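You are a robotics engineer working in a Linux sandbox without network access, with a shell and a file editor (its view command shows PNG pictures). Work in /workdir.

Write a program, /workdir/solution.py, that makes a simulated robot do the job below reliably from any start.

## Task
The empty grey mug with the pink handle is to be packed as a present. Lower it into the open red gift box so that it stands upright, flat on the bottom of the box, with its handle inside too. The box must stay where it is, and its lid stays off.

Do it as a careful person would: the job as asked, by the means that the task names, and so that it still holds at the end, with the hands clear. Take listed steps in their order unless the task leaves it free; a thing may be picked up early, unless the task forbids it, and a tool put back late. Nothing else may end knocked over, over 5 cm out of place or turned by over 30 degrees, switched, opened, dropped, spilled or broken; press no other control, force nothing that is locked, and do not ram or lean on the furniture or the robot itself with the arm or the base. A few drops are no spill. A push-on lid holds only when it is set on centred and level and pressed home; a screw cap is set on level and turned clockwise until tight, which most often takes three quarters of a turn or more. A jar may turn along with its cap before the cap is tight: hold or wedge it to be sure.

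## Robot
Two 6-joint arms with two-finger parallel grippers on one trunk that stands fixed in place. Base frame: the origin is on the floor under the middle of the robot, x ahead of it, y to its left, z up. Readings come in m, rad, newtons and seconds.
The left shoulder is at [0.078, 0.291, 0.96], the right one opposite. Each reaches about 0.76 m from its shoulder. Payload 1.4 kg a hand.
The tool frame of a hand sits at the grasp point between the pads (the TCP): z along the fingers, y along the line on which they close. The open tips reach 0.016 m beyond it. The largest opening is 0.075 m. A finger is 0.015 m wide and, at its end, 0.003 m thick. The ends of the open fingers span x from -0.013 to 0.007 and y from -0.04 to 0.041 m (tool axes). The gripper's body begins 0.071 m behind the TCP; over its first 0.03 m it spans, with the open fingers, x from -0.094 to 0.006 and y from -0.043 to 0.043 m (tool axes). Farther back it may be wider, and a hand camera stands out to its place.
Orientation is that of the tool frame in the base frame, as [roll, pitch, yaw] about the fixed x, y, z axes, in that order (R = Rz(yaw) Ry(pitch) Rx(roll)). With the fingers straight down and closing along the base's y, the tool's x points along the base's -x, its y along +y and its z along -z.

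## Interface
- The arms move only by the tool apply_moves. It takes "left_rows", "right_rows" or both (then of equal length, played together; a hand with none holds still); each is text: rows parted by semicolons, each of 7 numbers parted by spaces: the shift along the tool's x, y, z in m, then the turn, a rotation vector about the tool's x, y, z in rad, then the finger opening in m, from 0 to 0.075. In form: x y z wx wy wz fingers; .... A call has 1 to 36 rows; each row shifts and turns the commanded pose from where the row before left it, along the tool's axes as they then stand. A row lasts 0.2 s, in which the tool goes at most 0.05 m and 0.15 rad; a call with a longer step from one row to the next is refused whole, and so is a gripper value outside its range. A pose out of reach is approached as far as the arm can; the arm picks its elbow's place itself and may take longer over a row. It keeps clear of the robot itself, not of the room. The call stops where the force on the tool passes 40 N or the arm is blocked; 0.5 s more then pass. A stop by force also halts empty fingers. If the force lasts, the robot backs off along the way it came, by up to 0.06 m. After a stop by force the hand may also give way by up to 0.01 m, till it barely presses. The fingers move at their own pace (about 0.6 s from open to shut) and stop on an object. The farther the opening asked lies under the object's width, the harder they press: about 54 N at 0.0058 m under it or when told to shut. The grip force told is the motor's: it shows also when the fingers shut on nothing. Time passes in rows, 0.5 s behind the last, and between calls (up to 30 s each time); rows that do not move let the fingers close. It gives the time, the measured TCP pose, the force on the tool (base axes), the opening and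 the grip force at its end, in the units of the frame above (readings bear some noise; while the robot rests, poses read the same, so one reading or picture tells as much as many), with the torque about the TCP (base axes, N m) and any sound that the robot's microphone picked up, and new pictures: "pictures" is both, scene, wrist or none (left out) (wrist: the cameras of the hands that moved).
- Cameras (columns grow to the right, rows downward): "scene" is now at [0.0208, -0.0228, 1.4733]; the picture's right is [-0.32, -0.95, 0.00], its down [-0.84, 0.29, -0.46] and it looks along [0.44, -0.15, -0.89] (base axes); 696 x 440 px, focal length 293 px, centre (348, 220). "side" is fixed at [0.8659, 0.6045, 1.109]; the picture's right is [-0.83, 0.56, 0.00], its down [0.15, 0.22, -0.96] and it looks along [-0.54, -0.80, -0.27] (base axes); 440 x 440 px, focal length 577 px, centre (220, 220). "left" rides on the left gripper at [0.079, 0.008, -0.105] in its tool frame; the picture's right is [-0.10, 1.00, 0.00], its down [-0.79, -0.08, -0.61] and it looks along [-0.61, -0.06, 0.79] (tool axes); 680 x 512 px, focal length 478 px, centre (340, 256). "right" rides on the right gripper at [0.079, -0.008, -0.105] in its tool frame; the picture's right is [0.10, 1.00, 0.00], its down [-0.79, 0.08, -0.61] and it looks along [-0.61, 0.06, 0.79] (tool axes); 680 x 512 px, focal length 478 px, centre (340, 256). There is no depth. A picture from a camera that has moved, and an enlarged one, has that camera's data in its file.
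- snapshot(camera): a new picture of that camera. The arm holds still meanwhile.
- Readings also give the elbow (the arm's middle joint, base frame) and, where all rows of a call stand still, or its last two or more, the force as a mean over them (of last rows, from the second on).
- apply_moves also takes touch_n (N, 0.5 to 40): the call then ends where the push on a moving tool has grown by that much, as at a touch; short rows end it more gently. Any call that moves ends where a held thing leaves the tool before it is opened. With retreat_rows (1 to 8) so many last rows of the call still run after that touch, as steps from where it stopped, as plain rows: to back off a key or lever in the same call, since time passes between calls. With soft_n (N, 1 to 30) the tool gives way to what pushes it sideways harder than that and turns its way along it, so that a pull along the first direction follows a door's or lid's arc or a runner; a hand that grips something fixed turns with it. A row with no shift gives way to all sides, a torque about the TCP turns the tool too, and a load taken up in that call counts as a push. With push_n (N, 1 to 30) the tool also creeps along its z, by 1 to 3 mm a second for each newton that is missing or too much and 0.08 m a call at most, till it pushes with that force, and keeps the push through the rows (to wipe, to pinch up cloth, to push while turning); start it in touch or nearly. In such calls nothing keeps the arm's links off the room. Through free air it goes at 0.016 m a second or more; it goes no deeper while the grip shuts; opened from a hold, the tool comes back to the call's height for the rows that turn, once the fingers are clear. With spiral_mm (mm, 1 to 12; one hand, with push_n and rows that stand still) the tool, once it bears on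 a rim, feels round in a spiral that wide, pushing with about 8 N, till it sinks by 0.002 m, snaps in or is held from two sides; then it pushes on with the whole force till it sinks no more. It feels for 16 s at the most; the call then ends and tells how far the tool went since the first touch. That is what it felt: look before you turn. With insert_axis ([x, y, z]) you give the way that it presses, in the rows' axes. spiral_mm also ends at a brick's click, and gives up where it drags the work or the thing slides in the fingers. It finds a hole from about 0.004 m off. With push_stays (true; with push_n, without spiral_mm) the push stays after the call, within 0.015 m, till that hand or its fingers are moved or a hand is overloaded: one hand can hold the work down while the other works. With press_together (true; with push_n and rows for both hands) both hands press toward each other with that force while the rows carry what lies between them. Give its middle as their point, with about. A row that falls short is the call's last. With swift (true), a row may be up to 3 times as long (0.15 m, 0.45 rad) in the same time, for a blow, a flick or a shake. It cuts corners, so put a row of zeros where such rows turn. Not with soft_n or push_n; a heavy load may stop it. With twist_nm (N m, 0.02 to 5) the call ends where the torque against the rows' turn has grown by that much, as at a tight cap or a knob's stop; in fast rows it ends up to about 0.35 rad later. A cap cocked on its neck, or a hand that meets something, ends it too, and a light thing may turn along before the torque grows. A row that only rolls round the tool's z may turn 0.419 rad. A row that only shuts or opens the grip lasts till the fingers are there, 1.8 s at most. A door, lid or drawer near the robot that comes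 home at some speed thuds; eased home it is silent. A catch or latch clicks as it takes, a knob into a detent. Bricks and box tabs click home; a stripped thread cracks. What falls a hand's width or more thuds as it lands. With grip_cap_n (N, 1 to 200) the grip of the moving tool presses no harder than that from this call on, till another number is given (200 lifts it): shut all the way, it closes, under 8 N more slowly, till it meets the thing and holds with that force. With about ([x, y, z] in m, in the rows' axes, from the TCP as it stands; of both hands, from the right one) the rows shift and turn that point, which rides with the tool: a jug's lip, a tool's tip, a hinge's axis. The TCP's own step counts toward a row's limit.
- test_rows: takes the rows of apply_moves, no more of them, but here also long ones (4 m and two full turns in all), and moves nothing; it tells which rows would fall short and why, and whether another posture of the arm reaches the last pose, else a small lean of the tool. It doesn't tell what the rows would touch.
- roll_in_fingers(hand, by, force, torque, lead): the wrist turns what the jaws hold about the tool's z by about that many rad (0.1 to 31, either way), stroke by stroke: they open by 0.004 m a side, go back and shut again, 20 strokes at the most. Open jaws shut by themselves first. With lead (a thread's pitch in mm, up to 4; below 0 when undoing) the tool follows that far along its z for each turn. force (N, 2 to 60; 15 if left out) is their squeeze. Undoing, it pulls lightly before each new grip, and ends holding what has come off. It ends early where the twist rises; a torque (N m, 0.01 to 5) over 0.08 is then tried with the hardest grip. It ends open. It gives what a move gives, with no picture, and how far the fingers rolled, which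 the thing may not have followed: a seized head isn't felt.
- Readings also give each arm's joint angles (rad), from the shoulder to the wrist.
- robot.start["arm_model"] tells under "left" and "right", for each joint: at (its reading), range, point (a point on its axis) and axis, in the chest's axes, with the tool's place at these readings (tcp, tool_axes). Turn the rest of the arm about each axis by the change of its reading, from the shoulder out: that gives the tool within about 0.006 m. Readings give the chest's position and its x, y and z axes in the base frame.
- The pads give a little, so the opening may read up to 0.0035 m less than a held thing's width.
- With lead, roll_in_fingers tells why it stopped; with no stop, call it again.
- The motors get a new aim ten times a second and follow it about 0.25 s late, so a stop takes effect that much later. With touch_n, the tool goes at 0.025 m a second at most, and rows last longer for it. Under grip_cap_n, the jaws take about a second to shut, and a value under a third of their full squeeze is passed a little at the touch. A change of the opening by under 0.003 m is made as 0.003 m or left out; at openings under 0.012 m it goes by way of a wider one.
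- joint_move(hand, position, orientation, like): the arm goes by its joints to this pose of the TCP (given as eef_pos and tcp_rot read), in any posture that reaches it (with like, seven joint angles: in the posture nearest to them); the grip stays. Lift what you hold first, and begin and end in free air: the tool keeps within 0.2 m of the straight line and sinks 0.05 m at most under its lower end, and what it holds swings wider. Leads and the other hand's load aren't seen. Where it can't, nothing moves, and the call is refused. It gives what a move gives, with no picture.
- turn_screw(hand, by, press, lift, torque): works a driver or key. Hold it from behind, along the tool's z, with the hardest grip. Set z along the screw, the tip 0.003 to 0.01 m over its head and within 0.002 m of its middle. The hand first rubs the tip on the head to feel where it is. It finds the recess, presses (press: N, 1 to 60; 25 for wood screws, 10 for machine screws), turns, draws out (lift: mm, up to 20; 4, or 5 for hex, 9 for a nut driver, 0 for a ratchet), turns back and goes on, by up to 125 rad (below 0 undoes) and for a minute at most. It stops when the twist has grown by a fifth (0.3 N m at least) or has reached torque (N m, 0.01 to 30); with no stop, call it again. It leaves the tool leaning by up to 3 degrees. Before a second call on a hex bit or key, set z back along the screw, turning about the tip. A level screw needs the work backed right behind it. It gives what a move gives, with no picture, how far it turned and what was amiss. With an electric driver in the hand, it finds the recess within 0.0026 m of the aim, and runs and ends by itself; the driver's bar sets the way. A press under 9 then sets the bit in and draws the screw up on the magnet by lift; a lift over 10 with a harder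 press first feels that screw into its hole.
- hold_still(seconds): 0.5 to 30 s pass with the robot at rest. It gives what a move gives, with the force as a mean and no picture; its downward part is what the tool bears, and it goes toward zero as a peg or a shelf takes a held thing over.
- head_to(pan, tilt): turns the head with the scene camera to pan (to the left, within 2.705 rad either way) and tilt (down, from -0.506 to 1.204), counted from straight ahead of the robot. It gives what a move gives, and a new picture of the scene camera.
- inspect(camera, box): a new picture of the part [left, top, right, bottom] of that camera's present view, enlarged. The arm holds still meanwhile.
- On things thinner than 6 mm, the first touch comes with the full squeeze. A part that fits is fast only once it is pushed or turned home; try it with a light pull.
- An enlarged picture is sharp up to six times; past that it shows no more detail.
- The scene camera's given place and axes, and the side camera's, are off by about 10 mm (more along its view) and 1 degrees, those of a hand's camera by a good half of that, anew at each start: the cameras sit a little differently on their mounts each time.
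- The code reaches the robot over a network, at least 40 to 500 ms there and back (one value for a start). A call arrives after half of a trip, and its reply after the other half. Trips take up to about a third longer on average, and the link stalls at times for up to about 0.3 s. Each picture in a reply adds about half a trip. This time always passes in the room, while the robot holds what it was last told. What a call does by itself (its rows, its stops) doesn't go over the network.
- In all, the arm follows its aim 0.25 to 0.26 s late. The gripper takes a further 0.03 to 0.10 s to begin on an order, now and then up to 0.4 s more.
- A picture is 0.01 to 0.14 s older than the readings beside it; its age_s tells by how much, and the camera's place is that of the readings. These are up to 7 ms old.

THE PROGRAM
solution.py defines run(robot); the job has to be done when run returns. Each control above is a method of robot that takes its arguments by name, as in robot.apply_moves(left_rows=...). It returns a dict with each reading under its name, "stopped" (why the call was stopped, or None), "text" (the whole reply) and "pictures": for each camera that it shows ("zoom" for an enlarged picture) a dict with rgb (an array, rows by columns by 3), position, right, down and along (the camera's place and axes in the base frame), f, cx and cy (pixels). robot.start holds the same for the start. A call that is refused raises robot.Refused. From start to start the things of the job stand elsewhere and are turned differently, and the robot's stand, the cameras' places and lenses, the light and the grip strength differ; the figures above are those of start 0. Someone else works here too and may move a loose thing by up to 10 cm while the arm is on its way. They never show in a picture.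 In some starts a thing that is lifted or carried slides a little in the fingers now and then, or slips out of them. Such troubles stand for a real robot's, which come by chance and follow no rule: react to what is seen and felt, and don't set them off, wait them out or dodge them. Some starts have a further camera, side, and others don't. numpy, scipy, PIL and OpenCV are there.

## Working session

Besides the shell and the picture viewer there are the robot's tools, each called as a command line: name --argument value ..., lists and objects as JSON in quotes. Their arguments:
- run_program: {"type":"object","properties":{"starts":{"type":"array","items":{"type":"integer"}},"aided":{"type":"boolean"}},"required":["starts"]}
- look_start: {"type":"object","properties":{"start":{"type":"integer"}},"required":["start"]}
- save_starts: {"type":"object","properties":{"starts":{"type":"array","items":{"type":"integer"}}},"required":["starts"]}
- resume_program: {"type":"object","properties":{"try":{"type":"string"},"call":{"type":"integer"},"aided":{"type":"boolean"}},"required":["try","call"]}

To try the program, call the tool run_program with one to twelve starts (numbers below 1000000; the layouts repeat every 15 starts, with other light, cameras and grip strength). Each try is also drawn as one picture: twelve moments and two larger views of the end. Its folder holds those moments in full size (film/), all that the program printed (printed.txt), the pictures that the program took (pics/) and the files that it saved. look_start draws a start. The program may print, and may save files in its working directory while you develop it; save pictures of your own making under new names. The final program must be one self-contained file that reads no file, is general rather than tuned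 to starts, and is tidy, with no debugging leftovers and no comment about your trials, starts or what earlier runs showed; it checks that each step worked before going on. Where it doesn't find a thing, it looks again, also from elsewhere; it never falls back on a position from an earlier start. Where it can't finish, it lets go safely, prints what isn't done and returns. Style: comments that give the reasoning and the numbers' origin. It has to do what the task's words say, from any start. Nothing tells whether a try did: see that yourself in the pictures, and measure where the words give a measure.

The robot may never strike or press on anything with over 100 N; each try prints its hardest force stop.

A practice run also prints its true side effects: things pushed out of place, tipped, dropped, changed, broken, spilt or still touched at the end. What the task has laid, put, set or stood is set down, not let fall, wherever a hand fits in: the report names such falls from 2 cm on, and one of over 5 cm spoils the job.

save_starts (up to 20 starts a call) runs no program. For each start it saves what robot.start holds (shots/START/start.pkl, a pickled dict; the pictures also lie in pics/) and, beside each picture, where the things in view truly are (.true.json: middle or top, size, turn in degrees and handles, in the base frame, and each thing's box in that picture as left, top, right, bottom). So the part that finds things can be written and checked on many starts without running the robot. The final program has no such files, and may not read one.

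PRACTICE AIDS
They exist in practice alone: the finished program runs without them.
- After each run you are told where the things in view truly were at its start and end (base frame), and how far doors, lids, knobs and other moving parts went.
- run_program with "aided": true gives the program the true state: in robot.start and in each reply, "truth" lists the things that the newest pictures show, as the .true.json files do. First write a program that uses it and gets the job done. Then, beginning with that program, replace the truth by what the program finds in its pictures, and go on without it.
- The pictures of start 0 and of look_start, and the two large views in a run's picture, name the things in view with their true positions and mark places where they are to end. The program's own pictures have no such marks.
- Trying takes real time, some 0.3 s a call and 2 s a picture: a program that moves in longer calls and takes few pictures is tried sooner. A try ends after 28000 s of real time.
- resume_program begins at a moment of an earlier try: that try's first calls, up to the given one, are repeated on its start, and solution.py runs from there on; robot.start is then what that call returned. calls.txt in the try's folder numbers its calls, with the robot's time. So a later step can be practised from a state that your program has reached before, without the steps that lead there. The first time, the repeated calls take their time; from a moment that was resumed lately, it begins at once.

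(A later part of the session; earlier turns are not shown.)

```bash
cd /workdir && cat src/20_vision.py
```

```text
# ---------------------------------------------------------------------------
# Seeing.  There is no depth and no camera is quite where it is said to be, so
# edge models of known size are fitted to the pictures, together with the
# cameras' own poses.  A model is a set of marks: a point on an edge, the edge's
# direction, the side on which a colour channel is higher, and that channel.
# ---------------------------------------------------------------------------
LIGHT, WHITE, RED, PINK, EITHER, SHEEN = range(6)   # EITHER: of unknown sign; SHEEN: light, if it shows


def join(parts):
    return [np.concatenate(column) for column in zip(*parts)]


def line_marks(a, b, side, channel, count):
    a, b = np.array(a, float), np.array(b, float)
    share = (np.arange(count)[:, None] + 0.5) / count
    return (a + share * (b - a), np.tile(unit(b - a), (count, 1)),
            np.tile(np.array(side, float), (count, 1)), np.full(count, channel))


def solid(points):
    """The planes of the convex solid round these points."""
    return np.unique(ConvexHull(points).equations.round(9), axis=0)


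def block(xs, ys, zs):
    return np.array(list(itertools.product(xs, ys, zs)), float)


def blocked(planes, points, eye):
    """Which of the points does the solid hide from the eye?"""
    start = points @ planes[:, :3].T + planes[:, 3]
    rate = (eye - points) @ planes[:, :3].T
    share = -start / np.where(abs(rate) < 1e-12, 1e-12, rate)
    enters = np.where(rate <= -1e-12, share, 0).max(1)
    leaves = np.where(rate > -1e-12, share, 1).min(1)
    return np.maximum(enters, 0) < np.minimum(leaves, 1)


def handle_line(steps):
    spline = CubicSpline(np.arange(len(HANDLE_PATH)), [(x, 0, z) for x, z in HANDLE_PATH])
    return spline(steps), unit(spline(steps, 1))


MUG_SOLID = solid([MUG_R * 1.03 * heading(a) + z * UP
                   for a in np.arange(0, 360, 15) * DEG for z in (0, MUG_H + 0.001)])
HANDLE_SOLID = solid((handle_line(np.arange(7))[0][:, None] + block((0, 0.008), (-0.011, 0.011), (-0.007, 0.007)))
                     .reshape(-1, 3))
BOX_SOLIDS = [solid(block((BOX_ROOM, BOX_OUT + 0.001), (-BOX_OUT, BOX_OUT), (0, BOX_H + 0.001))
                    @ turn(k * 90 * DEG * UP)) for k in range(4)]


def ring_marks(section, out, eye, side, channel):
    """The upper (`side` 1) or lower outline of a ring with this section, in the directions `out`."""
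    along = np.cross(UP, out)
    corners = np.array([radius * out + z * UP for radius, z in section])
    across = side * unit(np.cross(eye - corners[0], along))
    outermost = corners[(corners * across).sum(2).argmax(0), np.arange(len(out))]
    return outermost, along, -across, np.full(len(out), channel)


def body_marks(eye):
    """The mug without its handle: the rim (a ridge, brighter than the walls), foot and flanks."""
    distance = np.hypot(eye[0], eye[1])
    facing, half = np.arctan2(eye[1], eye[0]), np.arccos(min(MUG_R / distance, 1))
    near = heading(facing + np.linspace(-0.95, 0.95, 24) * half)
    slope = (eye[2] - MUG_H) / distance
    if slope > 0.12:
        parts = [ring_marks(MUG_RIM, heading(np.arange(48) * np.pi / 24), eye, side, LIGHT) for side in (-1, 1)]
    else:                       # edge-on, only its crest against the room is sure to show
        far = heading(facing + np.pi + np.linspace(-0.95, 0.95, 24) * (np.pi - half))
        parts = [ring_marks(MUG_RIM, far if slope > 0 else near, eye, 1, EITHER),
                 ring_marks(MUG_RIM, near, eye, -1, SHEEN)]
        if slope > 0.03:
            parts.append(ring_marks(MUG_RIM, near, eye, 1, SHEEN))
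    parts.append(ring_marks(MUG_FOOT, near[1::2], eye, -1, EITHER))
    for out in heading(facing + np.array([-half, half])):
        parts.append(line_marks(MUG_FOOT[0][0] * out + 0.008 * UP, MUG_R * out + (MUG_H - 0.004) * UP,
                                -out, EITHER, 20))
    return join(parts)


def handle_marks(eye):
    middle, along = handle_line(np.linspace(0.4, 5.6, 18))
    across = unit(np.cross(along, eye - middle))
    marks = join([(middle + side * HANDLE_TUBE * across, along, -side * across, np.full(len(middle), PINK))
                  for side in (-1, 1)])
    free = ~blocked(MUG_SOLID, marks[0], eye)
    return [column[free] for column in marks]


def mug_marks(eye):
    return join([body_marks(eye), handle_marks(eye)])


def box_marks(eye):
    """The white lining's rim, and the outline of the red walls that face the eye."""
    parts = []
    for k in range(4):
        out, along = heading(k * 90 * DEG), heading((k + 1) * 90 * DEG)
        faces = eye @ out > BOX_OUT
        parts.append(line_marks(BOX_LINING * (out - 0.94 * along) + BOX_H * UP,
                                BOX_LINING * (out + 0.94 * along) + BOX_H * UP, -out, WHITE, 20))
        if faces:
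            parts.append(line_marks(BOX_OUT * (out - 0.9 * along), BOX_OUT * (out + 0.9 * along), UP, RED, 10))
        if faces != (eye @ along > BOX_OUT):
            corner = BOX_OUT * (out + along)
            parts.append(line_marks(corner + 0.006 * UP, corner + (BOX_H - 0.006) * UP,
                                    -along if faces else -out, RED, 12))
    return join(parts)


# A finger's outline in the tool frame as (x, thickness beyond its pad, z): the
# back of the edge that faces the hand's camera, and the far edge of the pad.
FINGER_BACK = [(0.0075, 0.0016, 0.0163), (0.0075, 0.0067, -0.0097), (0.0075, 0.012, -0.0217)]
FINGER_EDGE = [(0.0065, 0, 0.0171), (-0.004, 0, 0.0167), (-0.0131, 0, 0.0078), (-0.0245, 0, -0.0097)]


def finger_marks(opening):
    parts = []
    for side, path in itertools.product((-1, 1), (FINGER_BACK, FINGER_EDGE)):
        path = (np.array(path) + (0, opening / 2, 0)) * (1, side, 1)
        parts += [line_marks(a, b, (0, 1, 0), EITHER, 10) for a, b in zip(path, path[1:])]
    return join(parts)


# The rest of the hand in the tool frame, a few mm oversize.
PALM = block((-0.097, 0.012), (-0.052, 0.052), (-0.097, -0.052))
WRIST = block((-0.076, -0.01), (-0.033, 0.033), (-0.26, -0.097))
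STALK = block((-0.02, 0.08), (-0.009, 0.009), (-0.130, -0.118))
HOUSING = block((0.074, 0.104), (-0.016, 0.016), (-0.137, -0.107))      # of the hand's camera


def hand_solids(opening):
    """Fingers, palm and wrist: what they hide is ignored."""
    finger = np.vstack([block((-0.01, 0.009), (-0.002, 0.005), (0.019,)),
                        block((-0.09, 0.012), (-0.002, 0.027), (-0.06,))]) + (0, opening / 2, 0)
    return [solid(part) for part in (finger, finger * (1, -1, 1), PALM, WRIST)]


class Body(Pose):
    """A pose for the fit to find.  It is expected where it is first put, give or take
    `doubt`: three shifts (m) and three turns (rad) about `pivot`, in the base axes."""

    def __init__(self, pose, doubt, marks=None, solids=(), middle=0.07 * UP):
        super().__init__(pose.p, pose.R)
        self.expected = Pose(pose.p, pose.R)
        self.doubt, self.pivot = np.array(doubt, float), None
        self.marks, self.solids, self.middle = marks, solids, middle

    def put(self, pose):
        self.p, self.R = pose.p.copy(), pose.R.copy()

    def pose(self):
        return Pose(self.p, self.R)

    def stiffness(self):
        """How firmly the expectation holds against shifts of the origin and turns about it."""
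        lever = np.eye(6)
        if self.pivot is not None:
            lever[:3, 3:] = np.cross(np.eye(3), self.pivot - self.expected.p).T
        return lever.T @ np.diag(np.array(self.doubt) ** -2.0) @ lever


def doubt(metres, radians):
    return [metres] * 3 + [radians] * 3


def standing(across, height, yaw):
    """The doubt of a thing that stands on the table."""
    return [across, across, height, FIXED, FIXED, yaw]


def mug_body(pose, doubts):
    return Body(pose, doubts, mug_marks, [MUG_SOLID])


def box_body(pose, doubts):
    return Body(pose, doubts, box_marks, BOX_SOLIDS)


class Picture:
    def __init__(self, data):
        self.rgb, self.f = data["rgb"], data["f"]
        self.centre = np.array([data["cx"], data["cy"]]) - 0.5      # as array indices
        self.size = np.array(self.rgb.shape[1::-1])
        axes = np.array([data["right"], data["down"], data["along"]]).T
        self.told = Pose(data["position"], Rotation.from_matrix(axes).as_matrix())
        r, g, b = cv2.split(cv2.GaussianBlur(self.rgb.astype(np.float32), (0, 0), 0.8))
        # Red card, yellow ribbon and black table all lack blue, so blue marks the white lining.
        light = (r + g + b) / 3
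        self.channels = [light, b, r - b, r - g, b, light]

    def project(self, eye, points):
        local = eye.inward(points)
        return self.f * local[..., :2] / np.maximum(local[..., 2:], 1e-3) + self.centre

    def holds(self, pixels, margin=3):
        return ((pixels > margin) & (pixels < self.size - 1 - margin)).all(-1)


def look_up(image, pixels):
    flat = np.round(pixels).astype(int)
    return image[np.clip(flat[..., 1], 0, image.shape[0] - 1), np.clip(flat[..., 0], 0, image.shape[1] - 1)]


class Camera(Body):
    """One viewpoint with its pictures.  `screens` are (pose, solids) that stand in its view;
    `own` are solids in the camera's frame that ride with it."""

    def __init__(self, pose, doubts, pictures, screens=(), own=()):
        super().__init__(pose, doubts)
        self.pictures, self.screens = list(pictures), list(screens)
        self.own = own


def in_sight(camera, points, others):
    """Which of the points are hidden neither by the robot nor by these other things?"""
    screens = camera.screens + [(other, other.solids) for other in others]
    if camera.own:
        screens.append((camera @ camera.own[0], camera.own[1]))
    shown = camera.inward(points)[:, 2] > 0.03
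    for pose, solids in screens:
        local, eye = pose.inward(points), pose.inward(camera.p)
        for planes in solids:
            shown &= ~blocked(planes, local, eye)
    return shown


def visible_marks(camera, picture, thing, others):
    """The thing's marks in this picture: points, pixels, normals (to the high side), channels."""
    points, along, side, channel = thing.marks(thing.inward(camera.p))
    points = thing.outward(points)
    pixels = picture.project(camera, points)
    keep = picture.holds(pixels) & in_sight(camera, points, [other for other in others if other is not thing])
    tangent = unit(picture.project(camera, points + 1e-4 * along @ thing.R.T) - pixels)
    normal = np.stack([-tangent[:, 1], tangent[:, 0]], 1)
    high = picture.project(camera, points + 1e-4 * side @ thing.R.T) - pixels
    normal *= np.where((high * normal).sum(1) < 0, -1, 1)[:, None]
    return points[keep], pixels[keep], normal[keep], channel[keep]


def find_edges(picture, pixels, normal, channel, reach):
    """For each mark the offset (px) along its normal to the likeliest edge within `reach`,
    and that edge's slope in grey levels a pixel (0 where there is none)."""
    steps = np.arange(-np.ceil(reach) - 1, np.ceil(reach) + 1.01, 0.5)
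    tangent = np.stack([-normal[:, 1], normal[:, 0]], 1)
    grid = (pixels[:, None, None] + steps[:, None, None] * normal[:, None, None]
            + np.array([-1.5, 0, 1.5])[:, None] * tangent[:, None, None]).astype(np.float32)
    profile = np.zeros((len(pixels), len(steps)), np.float32)
    for c in np.unique(channel):
        rows = channel == c
        read = cv2.remap(picture.channels[c], grid[rows].reshape(rows.sum(), -1, 2), None,
                         cv2.INTER_LINEAR, borderMode=cv2.BORDER_REPLICATE)
        profile[rows] = read.reshape(rows.sum(), -1, 3).mean(2)
    slope = profile[:, 2:] - profile[:, :-2]
    slope[channel == EITHER] = abs(slope[channel == EITHER])
    before, here, after, steps = slope[:, :-2], slope[:, 1:-1], slope[:, 2:], steps[2:-2]
    peak = (here >= before) & (here > after) & (here > 2.0)         # 2 levels: above the grain
    merit = np.where(peak, np.sqrt(abs(here)) * np.exp(-0.5 * (steps / reach) ** 2), 0)
    at = np.arange(len(pixels)), merit.argmax(1)
    between = 0.25 * (before[at] - after[at]) / np.minimum(before[at] - 2 * here[at] + after[at], -1e-6)
    found = merit[at] > 0
    return np.where(found, steps[at[1]] + between, 0), np.where(found, here[at], 0)


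def pixels_per_metre(camera, picture, thing):
    return picture.f / max(camera.inward(thing.outward(thing.middle))[2], 0.05)


NARROWING = (0.006, 0.005, 0.004, 0.003, 0.002, 0.0015, 0.0012, 0.0012)


def fit(cameras, things, reaches=NARROWING):
    """Gauss-Newton on all poses at once, seeking edges ever nearer (m) to the model."""
    bodies = list(things) + list(cameras)
    slots = [slice(6 * i, 6 * i + 6) for i in range(len(bodies))]
    for reach in reaches:
        A = block_diag(*[body.stiffness() for body in bodies])
        b = -A @ np.concatenate([np.r_[body.p - body.expected.p, turn_vector(body.R @ body.expected.R.T)]
                                 for body in bodies])
        for (i, thing), (k, camera) in itertools.product(enumerate(things), enumerate(cameras, len(things))):
            for picture in camera.pictures:
                points, pixels, normal, channel = visible_marks(camera, picture, thing, things)
                if not len(points):
                    continue
                scale = pixels_per_metre(camera, picture, thing)
                window = max(reach * scale, 2.0)
                offset, slope = find_edges(picture, pixels, normal, channel, window)
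                # An edge is trusted to 1 px or 0.5 mm; faint and stray ones count less.
                weight = (np.minimum(slope / 8, 1) / (1 + (offset / (0.4 * window)) ** 2) ** 2
                          / max(1.0, 0.0005 * scale) ** 2)
                local = camera.inward(points)
                pull = (np.c_[normal, -(normal * local[:, :2]).sum(1) / local[:, 2]]
                        * (picture.f / local[:, 2:])) @ camera.R.T
                J = np.zeros((len(points), len(b)))
                J[:, slots[i]] = np.c_[pull, np.cross(points - thing.p, pull)]
                J[:, slots[k]] = -np.c_[pull, np.cross(points - camera.p, pull)]
                A += J.T @ (J * weight[:, None])
                b += J.T @ (weight * offset)
        step = np.linalg.solve(A, b)
        for body, slot in zip(bodies, slots):
            body.put(Pose(body.p + step[slot][:3], turn(step[slot][3:]) @ body.R))


def agreement(camera, thing, others=()):
    """The share of the thing's visible marks that lie on an edge, and how many are visible."""
    hits = []
    for picture in camera.pictures:
        _, pixels, normal, channel = visible_marks(camera, picture, thing, others)
        if len(pixels):
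            window = max(0.0009 * pixels_per_metre(camera, picture, thing), 1.5)
            offset, slope = find_edges(picture, pixels, normal, channel, window)
            hits += list(((slope > 3) & (abs(offset) <= window))[channel != SHEEN])
    return (np.mean(hits) if hits else 0.0), len(hits)


def best_fit(cameras, things, seeds, reaches=NARROWING):
    """A fit stays in the nearest hollow: fit the last thing after each step of `seeds`, which
    puts the bodies, and keep the best.  Returns the share of its marks that lie on edges."""
    bodies, best = [*things, *cameras], (-1, None)
    for _ in seeds:
        fit(cameras, things, reaches)
        shares, counts = np.array([agreement(camera, things[-1], things) for camera in cameras]).T
        share = shares @ counts / counts.sum() if counts.sum() > 20 else 0.0
        if share > best[0]:
            best = (share, [body.pose() for body in bodies])
        if share > 0.85:
            break
    for body, pose in zip(bodies, best[1]):
        body.put(pose)
    return best[0]


class Votes:
    """Slides outlines over a camera's first picture, by up to `reach` m at the thing's
    distance, and tells how well they lie on edges."""

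    def __init__(self, camera, thing, reach):
        self.camera, self.picture = camera, camera.pictures[0]
        scale = pixels_per_metre(camera, self.picture, thing)
        self.cell = max(1.0, 0.001 * scale)         # a millimetre or a pixel
        self.span = int(reach * scale / self.cell) + 1
        self.slopes = []
        for channel in self.picture.channels:
            small = cv2.resize(channel, None, fx=1 / self.cell, fy=1 / self.cell, interpolation=cv2.INTER_AREA)
            self.slopes.append([np.pad(part, self.span + 1)
                                for part in np.gradient(cv2.GaussianBlur(small, (0, 0), 1.2))])

    def cast(self, thing, others):
        """The votes for each slide (no slide is in the middle) and the number of voters."""
        _, pixels, normal, channel = visible_marks(self.camera, self.picture, thing, others)
        side = 2 * self.span + 1
        votes = np.zeros((side, side), np.float32)
        for (x, y), (nx, ny), c in zip(np.round((pixels + 0.5) / self.cell + 0.5).astype(int), normal, channel):
            part = np.s_[y:y + side, x:x + side]
            slope = self.slopes[c][1][part] * np.float32(nx) + self.slopes[c][0][part] * np.float32(ny)
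            votes += np.clip(0.5 * abs(slope) if c == EITHER else slope, 0, 5)
        return votes, len(pixels)


def along_sight(camera, thing, depths, rolls=(0,)):
    """The thing's poses at these changes of its distance and rolls about the line of sight."""
    middle = thing.outward(thing.middle)
    sight = unit(middle - camera.p)
    return [thing.turned(roll * sight, middle).shifted(depth * sight) for depth in depths for roll in rolls]


def lock_on(camera, thing, mover, reach, poses=None, others=()):
    """Slide the outlines that the thing has in these poses over one picture, and put `mover`
    (the camera or the thing) where they lie best on edges."""
    ballot, picture = Votes(camera, thing, reach), camera.pictures[0]
    start = thing.pose()
    best, best_pose = -1, start
    for pose in poses or [start]:
        thing.put(pose)
        votes, voters = ballot.cast(thing, others)
        merit = votes.max() / (voters + 20)         # 20: a handful of marks proves little
        if merit > best:
            middle = thing.outward(thing.middle)
            slide = (np.array(np.unravel_index(votes.argmax(), votes.shape))[::-1] - ballot.span) * ballot.cell
            seen = unit(camera.R @ np.r_[(picture.project(camera, middle) + slide - picture.centre) / picture.f, 1])
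            swing = turn(np.cross(unit(middle - camera.p), seen))
            best, best_pose = merit, Pose(camera.p + swing @ (thing.p - camera.p), swing @ thing.R)
    if mover is thing:
        thing.put(best_pose)
    else:
        thing.put(start)
        camera.put(start @ best_pose.inv() @ camera)


def likely_poses(cameras, thing, reach, turns, others):
    """For each of these turns about its middle, the thing's pose within `reach` at which its
    outline lies best on edges in all the cameras at once; the best first."""
    shifts = block(*[np.arange(-(reach // 0.0015), reach // 0.0015 + 1) * 0.0015] * 3)
    start, middle = thing.pose(), thing.outward(thing.middle)
    ballots = [Votes(camera, thing, 1.5 * reach) for camera in cameras]
    slides = [(b.picture.project(b.camera, middle + shifts) - b.picture.project(b.camera, middle)) / b.cell + b.span
              for b in ballots]
    nearness = 1 - 0.1 * (shifts ** 2).sum(1) / reach ** 2          # of equals, the least shift wins
    found = []
    for vector in turns:
        thing.put(start.turned(vector, middle))
        casts = [ballot.cast(thing, others) for ballot in ballots]
        merit = (nearness * sum(look_up(votes, slide) for (votes, _), slide in zip(casts, slides))
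                 / (sum(voters for _, voters in casts) + 20))
        found.append((-merit.max(), thing.shifted(shifts[merit.argmax()])))
    return [pose for _, pose in sorted(found, key=lambda option: option[0])]


def find_mount(picture, told, opening):
    """The camera's pose on the hand, from the open fingers in its picture, and how well they fit."""
    fits = []
    for depth in np.arange(-0.015, 0.016, 0.005):
        camera = Camera(told, doubt(0.006, 0.6 * DEG), [picture])
        fingers = Body(upright(np.zeros(3), 0), doubt(FIXED, FIXED),
                       lambda eye: finger_marks(opening), middle=np.zeros(3))
        lock_on(camera, fingers, camera, 0.018, along_sight(camera, fingers, [depth]))
        fit([camera], [fingers], (0.003, 0.002, 0.002, 0.001, 0.001, 0.0006, 0.0006))
        fits.append((agreement(camera, fingers)[0], camera.pose()))
    return max(fits, key=lambda found: found[0])


def sweep_table(camera, picture, height, step, score_of, count, apart):
    """The best few places on the table ahead (x, y, angle) for a score of many places."""
    xs, ys = np.meshgrid(np.arange(0.3, 0.9, step), np.arange(-0.8, 0.8, step))
    places = np.stack([xs.ravel(), ys.ravel(), np.full(xs.size, height)], 1)
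    places = places[picture.holds(picture.project(camera, places + 0.05 * UP), 8)]
    if not len(places):
        return []
    score, angle = score_of(places)
    found = []
    while len(found) < count and score.max() > 0:
        i = score.argmax()
        found.append((upright(places[i], angle[i]), score[i]))
        score[np.linalg.norm(places - places[i], axis=1) < apart] = 0
    return found


def box_guesses(camera, picture, height):
    """Places where red walls stand round a pale opening."""
    r, g, b = cv2.split(picture.rgb.astype(np.float32) + 4)
    red = ((r > 1.7 * b) & (r > 1.5 * g) & (r > 45)).astype(np.float32)
    pale = ((np.minimum(g, b) > 0.55 * r) & (b > 60)).astype(np.float32)

    def score_of(places):
        scores = []
        yaws = np.arange(0, 90, 10) * DEG
        for yaw in yaws:
            R = turn(yaw * UP)
            opening = block((-0.052, 0, 0.052), (-0.052, 0, 0.052), (BOX_H,)) @ R.T
            inside = look_up(pale, picture.project(camera, places[:, None] + opening)).mean(1)
            walls, weights = 0, 1e-9
            for k in range(4):
                face = block((BOX_OUT,), (-0.052, -0.025, 0.025, 0.052), (0.02, 0.05, 0.085))
                face = face @ turn((yaw + k * 90 * DEG) * UP).T
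                weight = np.maximum(unit(camera.p - places) @ heading(yaw + k * 90 * DEG) - 0.1, 0)
                walls = walls + weight * look_up(red, picture.project(camera, places[:, None] + face)).mean(1)
                weights = weights + weight
            scores.append(inside * walls / weights)
        return np.max(scores, 0) - 0.3, yaws[np.argmax(scores, 0)]

    return [pose for pose, _ in sweep_table(camera, picture, height, 0.008, score_of, 3, 0.06)]


def mug_guesses(camera, picture, height):
    """Places where a grey shape of the mug's size is lighter than the table all round."""
    r, g, b = cv2.split(cv2.GaussianBlur(picture.rgb.astype(np.float32), (0, 0), 0.7) + 8)
    grey = (np.maximum(np.maximum(r, g), b) < 1.45 * np.minimum(np.minimum(r, g), b)).astype(np.float32)
    level = np.log(b)

    def score_of(places):
        facing = np.arctan2(camera.p[1] - places[:, 1], camera.p[0] - places[:, 0])
        # The outline as (angle from the camera's side, height): far rim, flanks, foot.
        outline = ([(a, MUG_H) for a in range(90, 271, 20)] + [(a, 0.012) for a in range(-60, 61, 30)]
                   + [(a, z) for a in (-90, 90) for z in (0.02, 0.04, 0.06, 0.08)])
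        angles, heights = np.array(outline).T
        out, base = heading(facing[:, None] + angles * DEG), places[:, None] + heights[:, None] * UP
        inner = picture.project(camera, base + (MUG_R - 0.005) * out)
        outer = picture.project(camera, base + (MUG_R + 0.012) * out)
        contrast = np.clip((look_up(level, inner) - look_up(level, outer)) / 0.4, -0.5, 1)
        filled = picture.project(camera, base + 0.5 * MUG_R * out)
        score = (contrast * look_up(grey, inner)).mean(1) * look_up(grey, filled).mean(1)
        return score - 0.2, np.zeros(len(places))

    return [pose for pose, _ in sweep_table(camera, picture, height, 0.005, score_of, 5, 0.04)]


def handle_yaw(cameras, mug, others=(), span=180 * DEG):
    """The turn of the mug about its axis, up to `span` either way, that puts the handle on a
    pink band of its width, and how many points of the handle then lie on such a band."""
    turns = np.arange(-span, span, 3 * DEG)
    middle, along = (np.vstack([line @ (mug.R @ turn(a * UP)).T for a in turns])
                     for line in handle_line(np.linspace(0.5, 5.5, 24)))
    middle = middle + mug.p
    merit, hits = np.zeros(len(turns)), np.zeros(len(turns))
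    for camera in cameras:
        picture = camera.pictures[0]
        r, g, b = cv2.split(cv2.GaussianBlur(picture.rgb.astype(np.float32), (0, 0), 1.0) + 12)
        # The handle has 1.3 to 2.2 times as much red as green, the red card more, grey less.
        pink = np.clip((r / g - 1.15) / 0.25, 0, 1) * np.clip((2.8 - r / g) / 0.5, 0, 1) * (b > 0.7 * g)
        across = unit(np.cross(along, camera.p - middle))
        band = look_up(pink, picture.project(camera, middle + np.multiply.outer(
            (-0.003, 0, 0.003, -0.01, 0.01), across)))
        # The box's reflections are pink too, but broad; its edges are, but thin.
        value = band[:3].min(0) - 0.7 * band[3:].min(0) - 0.3 * band[3:].mean(0)
        shown = (picture.holds(picture.project(camera, middle)) & in_sight(camera, middle, others)
                 & ~blocked(MUG_SOLID, mug.inward(middle), mug.inward(camera.p)))
        merit += (shown * (value - 0.25)).reshape(len(turns), -1).sum(1)
        hits += (shown * value.clip(0)).reshape(len(turns), -1).sum(1)
    best = np.convolve(np.r_[merit[-1], merit, merit[0]], np.ones(3), "valid").argmax()
    return turns[best], hits[best]


class TableMap:
    """How far each place on the table round the mug is from the table's edge and from all
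    things but mug and box, judged by the edges in a picture."""
    CELL, SPAN = 0.003, 0.27

    def __init__(self, camera, mug, box):
        picture, steps = camera.pictures[0], np.arange(-self.SPAN, self.SPAN, self.CELL)
        self.corner = mug.p[:2] - self.SPAN
        shade = np.log(cv2.GaussianBlur(picture.rgb.astype(np.float32), (0, 0), 1.5) + 12)
        slope = np.hypot(*np.gradient(shade, axis=(0, 1))).max(2)
        for thing, plan in ((mug, MUG_POINTS * (1.25, 1.25, 0)), (box, block(*[(-0.075, 0.075)] * 2, (0,)))):
            halo = picture.project(camera, thing.outward(np.vstack([plan - 0.01 * UP, plan + 0.11 * UP])))
            cv2.fillConvexPoly(slope, cv2.convexHull(halo.astype(np.int32)), 0)
        # The top's cloudy pattern and soft shadows change by under 7 % a pixel, outlines by over 11 %.
        _, lines = cv2.connectedComponents((slope > 0.06).astype(np.uint8))
        outlines = cv2.dilate(np.isin(lines, lines[slope > 0.1]).astype(np.uint8), np.ones((3, 3)))
        xs, ys = np.meshgrid(steps, steps)
        pixels = picture.project(camera, mug.p + np.stack([xs, ys, np.zeros_like(xs)], -1))
        free = np.pad((look_up(outlines, pixels) == 0) & picture.holds(pixels), 1)
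        self.room = cv2.distanceTransform(free.astype(np.uint8), cv2.DIST_L2, 5)[1:-1, 1:-1] * self.CELL

    def room_at(self, places):
        return look_up(self.room, (places[..., :2] - self.corner) / self.CELL)

    def free_places(self, start):
        """Places to which the mug can be carried low from `start`, in a straight line."""
        steps = np.arange(-0.18, 0.181, 0.015)
        places = start + block(steps, steps, (0,))
        ways = start + np.linspace(0, 1, 25)[:, None, None] * (places - start)
        # The handle sweeps 78 mm round the place; on the way, the foot's 40 mm must be clear.
        return places[(self.room_at(places) > 0.075)
                      & (self.room_at(ways).min(0) > min(0.045, 0.8 * self.room_at(start)))]
```

```bash
cd /workdir && cat dev/hook.py && cat dev/rp.py && cat dev/su.py && cat dev/p1.py && ls runs | tail -30 && cat build.sh
```

```text
# ======================= development hook =======================
import pickle as _pk, time as _tm, traceback as _tb
def _r(x,k=1e3,n=1): return np.round(np.asarray(x,float)*k,n).tolist()
class _Rec:
    def __init__(s,robot): s._r=robot; s.log=[]; s.start=robot.start; s.Refused=robot.Refused
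    def __getattr__(s,n):
        f=getattr(s._r,n)
        def g(**k):
            r=f(**k); s.log.append((n,k,r))
            if r.get('stopped') or 'sound' in r.get('text','') : print('   !!',len(s.log),n,r.get('stopped'),[l for l in r['text'].split('\n') if 'sound' in l or 'stop' in l])
            return r
        return g
_S={'n':0,'fits':[]}
import builtins as _bi
_det=open('detail.txt','w')
def print(*a):
    _bi.print(*a,file=_det,flush=True); t=str(a[0])
    if not t.startswith(('fit',' >','  ##','   !!')): _bi.print(*[str(x)[:150] if 'Traceback' not in t else x for x in a])
def _draw(cam,things,pic):
    im=pic.rgb[...,::-1].copy()
    for t in things:
        _,u,n,K=visible_marks(cam,pic,t,things)
        if not len(u): continue
        w=max(0.0009*pixels_per_metre(cam,pic,t),1.5); off,st=find_edges(pic,u,n,K,w)
        for p,o,s in zip(u,off,st): cv2.circle(im,tuple(np.round(p*8).astype(int)),9,(0,255,0) if s>3 and abs(o)<=w else (255,0,255),-1,cv2.LINE_AA,3)
    return im
_fit=fit
def fit(cameras,things,*a,**k):
    import sys
    _fit(cameras,things,*a,**k); who=sys._getframe(1).f_code.co_name; 
    if who in('best_fit','seeds','find_mount'): return
    _report(cameras,things,who)
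def _report(cameras,things,who):
    _S['n']+=1
    ims=[_draw(c,things,p) for c in cameras for p in c.pictures]; H=max(i.shape[0] for i in ims)
    cv2.imwrite('fit%03d_%s.jpg'%(_S['n'],who),np.hstack([np.pad(i,((0,H-i.shape[0]),(0,0),(0,0))) for i in ims]),[1,90])
    s='fit%03d c%d %s'%(_S['n'],len(_S['rec'].log),who)
    for t in things:
        s+=' | '+' '.join('%.2f/%d'%agreement(c,t,things) for c in cameras)
        if t.doubt[0]>1e-5: s+=' p%s y%.0f l%.1f d%s'%(_r(t.p),t.yaw/DEG,t.lean/DEG,_r(t.p-t.expected.p))
    for c in cameras:
        if c.doubt[0]>1e-5: s+=' | cam%s %s'%(_r(c.p-c.expected.p,n=0),_r(turn_vector(c.R@c.expected.R.T),1/DEG))
    print(s)
_bf=best_fit
def best_fit(cameras,things,*a):
    import sys
    r=_bf(cameras,things,*a); _report(cameras,things,sys._getframe(3).f_code.co_name); return r
_fm=find_mount
def find_mount(p,told,o):
    r=_fm(p,told,o); print('fit mount %.2f'%r[0],_r(r[1].p-told.p)); return r
def _wrap(cls,name,after=None):
    f=getattr(cls,name)
    def g(self,*a,**k):
        try: r=f(self,*a,**k)
        except Trouble as e: print('  ##',name,'trouble:',e); raise
        if after: after(self,r,*a,**k)
        return r
    setattr(cls,name,g)
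def _truth(link): return [(t['name'][-3:],t['centre'],t['yaw'],t['tilt'],t['foot_top_z'][0]) for t in link.now.get('truth',[]) if t['name'] in('mug','gift box') and 'centre' in t]
def _true(link):
    T={t['name']:t for t in link.now.get('truth',[]) if 'centre' in t}
    if 'mug' not in T or 'gift box' not in T: return ''
    m,b=T['mug'],T['gift box']; w=(m['yaw']+20)*DEG
    M=upright(np.array(m['centre'])-.0192*heading(w-20*DEG+12*DEG)*0-.0192*heading(w-17*DEG),w); B=upright(b['centre'],b['yaw']*DEG)
    return 'TRUE mug %s y%.0f tilt %s foot %.0f box %s y%.0f clear %.0f'%(_r(m['centre'][:2],n=0),m['yaw'],m['tilt'],m['foot_top_z'][0]*1e3-750,_r(b['centre'][:2],n=0),b['yaw'],(BOX_ROOM-abs((B.inv()@M).outward(MUG_POINTS)[:,:2]).max())*1e3)
def _state(tag):
    def f(j,r,*a,**k):
        if j.arm is None or j.held is None: print(' >',tag); return
        m=j.in_hand(); b=j.box.inv()@m
        print(' >',tag,'c%d t%.0f'%(len(_S['rec'].log),j.link.now['clock']),'mug',_r(m.p,n=0),'inbox',_r(b.p),'yaw %.0f lean %.1f'%(b.yaw/DEG,b.lean/DEG),'w %.1f'%(j.arm.width()*1e3),'Fz',j.link.now[j.arm.side+'_wrist_force'][2],'spare %.0f'%(j.arm.spare_reach(j.arm.pose())*1e3),*(['off',_r(m.p-a[0].p)] if a and isinstance(a[0],Pose) else []),_true(j.link))
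    return f
for _n in('take','lift','carry','steer','let_go','watch'): _wrap(Job,_n,_state(_n))
_wrap(Job,'survey',lambda j,r:print(' > survey packed',j.packed(),*_truth(j.link)))
_bs=best_staging
def best_staging(arms,mug,box,table):
    r=_bs(arms,mug,box,table); im=cv2.cvtColor(np.clip(table.room*2500,0,255).astype(np.uint8),cv2.COLOR_GRAY2BGR); im[table.room==0]=(0,0,255)
    for q in staging_places(arms,mug,box,table): cv2.circle(im,tuple(((q[:2]-table.corner)/table.CELL).astype(int)),0,(0,160,0),-1)
    if r[1]:
        cv2.circle(im,tuple(((r[3].p[:2]-table.corner)/table.CELL).astype(int)),13,(255,0,0),1); G=mug@r[2].inv()
        print(' > staging cost %.1f %s tilt %.0f to'%(r[0],r[1].side,np.arccos(-G.R[2,2])/DEG),_r(r[3].p),'%.0f'%(r[3].yaw/DEG))
    else: print(' > no staging')
    cv2.imwrite('table%03d.png'%_S['n'],cv2.resize(im.transpose(1,0,2)[::-1,::-1],None,fx=2.5,fy=2.5))
    return r
_rp=rising_place
def rising_place(arm,held,mug,box,table):
    r=_rp(arm,held,mug,box,table); aside=MUG_R*level(held.inv().p)
    g=lambda q:'gap %.0f/%.0f room %.0f/%.0f spare %.0f'%(gap_to_box(q.outward(MUG_POINTS),box)*1e3,gap_to_box(q.outward(MUG_POINTS+aside),box)*1e3,table.room_at(q.p)*1e3,table.room_at(q.outward(aside))*1e3,arm.spare_reach(q@held.inv())*1e3)
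    print(' > rise at',_r((r.p-mug.p)[:2],n=0),'to box %.0f -> %.0f'%(np.linalg.norm(box.p-mug.p)*1e3,np.linalg.norm(box.p-r.p)*1e3),g(mug),'->',g(r)); return r
_bp=best_packing
def best_packing(arms,mug,box):
    import sys
    c,a,held=_bp(arms,mug,box)
    if a and sys._getframe(1).f_code.co_name!='best_staging':
        G=mug@held.inv(); az=np.arctan2(G.R[1,2],G.R[0,2]); c2,m=best_seat(a,held,box)
        print(' > plan cost %.1f %s side %d tilt %.0f swing %.0f handle %.0f play %.1f'%(c,a.side,np.sign(np.cross(heading(az),G.p-mug.p)[2]),np.arccos(-G.R[2,2])/DEG,(az-a.azimuth_to(mug.p))/DEG,wrap(mug.yaw-az)/DEG,seat(box,m.yaw,lowered_points(held))[1]*1e3))
    return c,a,held
def _ser(x):
    if isinstance(x,Camera): return ('cam',x.p,x.R,x.doubt,[dict(rgb=p.rgb,f=p.f,cx=p.centre[0]+.5,cy=p.centre[1]+.5,position=p.told.p,right=p.told.R[:,0],down=p.told.R[:,1],along=p.told.R[:,2]) for p in x.pictures],[(q.p,q.R,s) for q,s in x.screens],(x.own[0].p,x.own[0].R,x.own[1]) if x.own else None,x.pivot)
    if isinstance(x,Body): return ('body',x.p,x.R,x.doubt,x.marks.__name__)
    if isinstance(x,Pose): return ('pose',x.p,x.R)
    if isinstance(x,list) and x and isinstance(x[0],Pose): return ('list',[_ser(y) for y in x])
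    return ('raw',x)
_S['dumps']=[]
def _dump(name):
    f=globals()[name]
    def g(*a):
        T=[r['truth'] for _,_,r in _S['rec'].log if r.get('truth')]
        _S['dumps'].append((name,len(_S['rec'].log),[_ser(x) for x in a],T[-2:])); return f(*a)
    globals()[name]=g
for _n in('find_camera','find_held'): _dump(_n)
_run=run
def run(robot):
    rec=_S['rec']=_Rec(robot); t=_tm.process_time()
    try: _run(rec)
    except Exception: print(_tb.format_exc())
    finally:
        _pk.dump((rec.start,[(n,k,{a:b for a,b in r.items() if a!='pictures' or n=='head_to'}) for n,k,r in rec.log]),open('log.pkl','wb')); _pk.dump(_S['dumps'],open('dumps.pkl','wb')); print('calls',len(rec.log),'cpu %.0f'%(_tm.process_time()-t))
__name__='x'
exec(open('dev/p1.py').read()); exec(open('dev/sv.py').read())
head=np.array([0.03,-0.01,1.48])
for s in TT:
    mug,box=truth(s); o=''
    for a in arms:
        t=box.p+0.11*UP; p=lookout(a,t,head)
        if p is None: o+=' none'; continue
        c=(p@a.mount).p; o+='  %s d %.2f ang %.0f spare %.0f'%(a.side,np.linalg.norm(t-c),np.arccos(unit(t-c)@unit(t-head))/DEG,a.spare_reach(p)*1e3)
    print(s,o)
for tag,j,T in surveys(sys.argv[1]):
    try:
        j.box,bp=j.find_box(); j.mug,mp=j.find_mug(j.box,bp)
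        if j.mug is None or np.linalg.norm(j.mug.p-j.box.p)<.06: continue
        j.box.p[2]=j.mug.p[2]=(j.box.p[2]+j.mug.p[2])/2; dz=(TABLE_Z-j.box.p[2])*UP; j.eye=j.eye.shifted(dz); j.box=upright(j.box.p+dz,j.box.yaw); j.mug=upright(j.mug.p+dz,j.mug.yaw)
        table=TableMap(j.head(j.zoom(j.mug.p,.27)),j.mug,j.box)
    except Exception as e: continue
    c,arm,held=best_packing(j.arms,j.mug,j.box)
    if c>COMFORTABLE+6: continue
    mug,box=j.mug,j.box; t=time.time(); r=rising_place(arm,held,mug,box,table); aside=MUG_R*level(held.inv().p)
    g=lambda q:'gap %3.0f/%3.0f room %3.0f/%3.0f spare %3.0f'%(gap_to_box(q.outward(MUG_POINTS),box)*1e3,gap_to_box(q.outward(MUG_POINTS+aside),box)*1e3,table.room_at(q.p)*1e3,table.room_at(q.outward(aside))*1e3,arm.spare_reach(q@held.inv())*1e3)
    print('%-13s %5s'%(tag,arm.side),'%4.0f %4.0f'%tuple((r.p-mug.p)[:2]*1e3),'box %.0f -> %.0f'%(np.linalg.norm(box.p-mug.p)*1e3,np.linalg.norm(box.p-r.p)*1e3),g(mug),'->',g(r),'%.1fs'%(time.time()-t))
exec(open('dev/load.py').read())
import re
for d in sorted(glob.glob('runs/'+sys.argv[1]),key=lambda s:int(s.split('start')[1])):
    start,log=pickle.load(open(d+'/log.pkl','rb')); B=[];M=[]
    for c,r in enumerate([start]+[r for _,_,r in log]):
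        T={t['name']:t for t in r.get('truth') or [] if 'centre' in t}
        if 'gift box' in T: B.append((c,*T['gift box']['centre'],T['gift box']['yaw'],T['gift box']['tilt']))
        if 'mug' in T: m=T['mug']; M.append((c,*m['centre'],m['yaw'],m['tilt'],m['foot_top_z'][0]))
    txt=open(d+'/detail.txt').read(); s=''
    if B:
        B=np.array(B); M=np.array(M); mv=np.linalg.norm(B[:,1:4]-B[0,1:4],axis=1)
        W=[(float(a),float(b),float(c)) for a,b,c in re.findall(r' > watch .* tilt (\S+) foot (\S+) box.* clear (\S+)',txt)]; W=np.array(W).reshape(-1,3)
        low=W[W[:,1]<100]
        s='boxmove %.0f@c%d yaw %.0f | maxtilt %.0f | first watch tilt %.0f foot %.0f | inside clear %s tilt %s'%(mv.max()*1e3,B[mv.argmax(),0],abs(wrap((B[:,4]-B[0,4])*DEG)).max()/DEG,M[:,5].max(),*(W[0,:2] if len(W) else (0,0)),low[:,2].astype(int).tolist(),low[:,0].astype(int).tolist())
    sh=[sum(float(a)*int(b) for a,b in re.findall(r'(\d\.\d\d)/(\d+)',l.split('|')[2]))/max(1,sum(int(b) for a,b in re.findall(r'(\d\.\d\d)/(\d+)',l.split('|')[2]))) for l in txt.split('\n') if re.match(r'fit\d+ c\d+ watch',l)]
    print(d[5:],s,'| watches %d minshare %.2f'%(len(sh),min(sh,default=0)),'w',re.findall(r' > take .* w (\S+)',txt),re.findall(r' > watch .* w (\S+)',txt)[-1:],'spare',min(map(int,re.findall(r'spare (-?\d+)',txt)),default=0))
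exec(open('dev/load.py').read())
import time
class FR:
    def __init__(s,st): s.start=st
st=pickle.load(open('shots/0/start.pkl','rb'))
link=Link(FR(st)); arms=[Arm(link,h) for h in('left','right')]
for a in arms: a.mount=a.reading().inv()@Picture(st['pictures'][a.side]).told
def describe(arms,mug,box):
    t=time.time(); c,a,held=best_packing(arms,mug,box)
    if a is None: return 'none %.1fs'%(time.time()-t)
    G=mug@held.inv(); tilt=np.arccos(-G.R[2,2]); az=np.arctan2(G.R[1,2],G.R[0,2]); c2,m=best_seat(a,held,box); T=m@held.inv(); az2=np.arctan2(T.R[1,2],T.R[0,2])
    return 'cost %5.1f (%4.1f) %5s side %2d tilt %2.0f swing %3.0f %3.0f handle %4.0f play %.1f spare %.0f %.0f gap %.0f  %.1fs'%(c,c2,a.side,np.sign(np.cross(heading(az),G.p-mug.p)[2]),tilt/DEG,(az-a.azimuth_to(mug.p))/DEG,(az2-a.azimuth_to(box.p))/DEG,wrap(mug.yaw-az)/DEG,seat(box,m.yaw,lowered_points(held))[1]*1e3,a.spare_reach(G.shifted(CARRY_HEIGHT*UP))*1e3,a.spare_reach(T.shifted(CARRY_HEIGHT*UP))*1e3,gap_to_box(T.outward(HAND_POINTS),box)*1e3,time.time()-t)
def truth(s):
    (x,y,w),(bx,by,bw)=TT[s]; w=(w+17)*DEG
    return upright(np.array([x,y,.75])-.019*heading(w),w),upright((bx,by,.75),bw*DEG)
if __name__=='__main__':
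  for s in TT: print(s,describe(arms,*truth(s)))
016_start116
017_start116
018_start113
019_start64
019_start65
019_start66
019_start67
019_start68
019_start69
019_start70
019_start71
019_start72
019_start73
019_start74
019_start76
020_start207
020_start208
020_start209
020_start210
020_start211
020_start212
020_start213
020_start214
020_start215
020_start216
020_start217
020_start218
021_start211
022_start211
023_start211
#!/bin/sh
cd /workdir; cat src/*.py > solution.py; [ "$1" = final ] || cat dev/hook.py >> solution.py; python3 -c "import ast;ast.parse(open('solution.py').read())"
```

```bash
cd /workdir && for s in 210 212 211; do echo == $s; ls runs/020_start$s; cat runs/020_start$s/printed.txt; done; cut -c1-170 runs/020_start210/calls.txt | head -90
```

```text
== 210
calls.txt
film
film.png
pics
printed.txt
solution.py
Starting over: the left arm was stopped (stopped in row 4 (left hand): the held thing left the tool; the commanded pose is now the measured one).
Starting over: the fingers don't hold the mug's wall.
Done: the mug stands in the box, handle inside, and the hands are clear.
== 212
calls.txt
film
film.png
pics
printed.txt
solution.py
Starting over: the mug is no longer under the hand.
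Starting over: the fingers don't get down over the mug's wall.
Starting over: the mug won't stay centred over the box.
Done: the mug stands in the box, handle inside, and the hands are clear.
== 211
calls.txt
film
film.png
pics
printed.txt
solution.py
Starting over: the free hand's camera doesn't find the box.
Starting over: the left arm was stopped (stopped in row 6 (left hand): the held thing left the tool; the commanded pose is now the measured one).
Starting over: I can't find the mug standing upright.
Starting over: I can't find the mug standing upright.
Not done: the mug is not packed (I can't find the mug standing upright).
1 3.5 s apply_moves
2 3.7 s snapshot
3 7.4 s apply_moves
4 7.6 s snapshot
5 9.2 s head_to
6 9.9 s inspect
7 10.6 s inspect
8 11.2 s inspect
9 17.1 s apply_moves
10 17.3 s inspect
11 17.7 s snapshot
12 19.9 s apply_moves
13 20.1 s snapshot
14 21.8 s apply_moves
15 22.7 s apply_moves
16 23.7 s apply_moves
17 25.4 s apply_moves
18 26.3 s apply_moves
19 28.0 s apply_moves
20 30.4 s apply_moves
21 31.5 s apply_moves
22 32.6 s apply_moves
23 34.6 s apply_moves
24 35.7 s apply_moves
25 37.3 s apply_moves
26 42.6 s apply_moves
27 43.8 s head_to
28 44.5 s inspect
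29 45.2 s inspect
30 45.9 s inspect
31 50.2 s apply_moves
32 50.4 s inspect
33 50.7 s snapshot
34 52.9 s apply_moves
35 53.1 s snapshot
36 55.1 s apply_moves
37 56.2 s apply_moves
38 58.0 s apply_moves
39 59.1 s apply_moves
40 60.6 s apply_moves
41 62.5 s apply_moves
42 64.1 s apply_moves
43 68.0 s apply_moves
44 69.2 s head_to
45 69.9 s inspect
46 70.5 s inspect
47 71.1 s inspect
48 82.2 s apply_moves
49 82.4 s inspect
50 82.8 s snapshot
51 85.0 s apply_moves
52 85.2 s snapshot
53 87.0 s apply_moves
54 87.9 s apply_moves
55 89.6 s apply_moves
56 90.5 s apply_moves
57 92.2 s apply_moves
58 94.6 s apply_moves
59 95.7 s apply_moves
60 98.0 s apply_moves
61 99.2 s apply_moves
62 100.3 s apply_moves
63 101.4 s apply_moves
64 102.5 s apply_moves
65 103.7 s apply_moves
66 104.8 s apply_moves
67 105.9 s apply_moves
68 107.2 s apply_moves
69 108.3 s apply_moves
70 109.4 s apply_moves
71 111.1 s apply_moves
72 113.3 s apply_moves
73 115.2 s apply_moves
74 116.4 s apply_moves
75 118.0 s apply_moves
76 122.1 s apply_moves
77 123.3 s head_to
78 124.0 s inspect
79 124.6 s inspect
80 125.5 s inspect
81 131.0 s apply_moves
82 131.2 s inspect
83 131.6 s snapshot
84 133.7 s apply_moves
85 133.9 s snapshot
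86 135.7 s apply_moves
87 136.6 s apply_moves
88 137.6 s apply_moves
89 139.3 s apply_moves
90 140.2 s apply_moves
```

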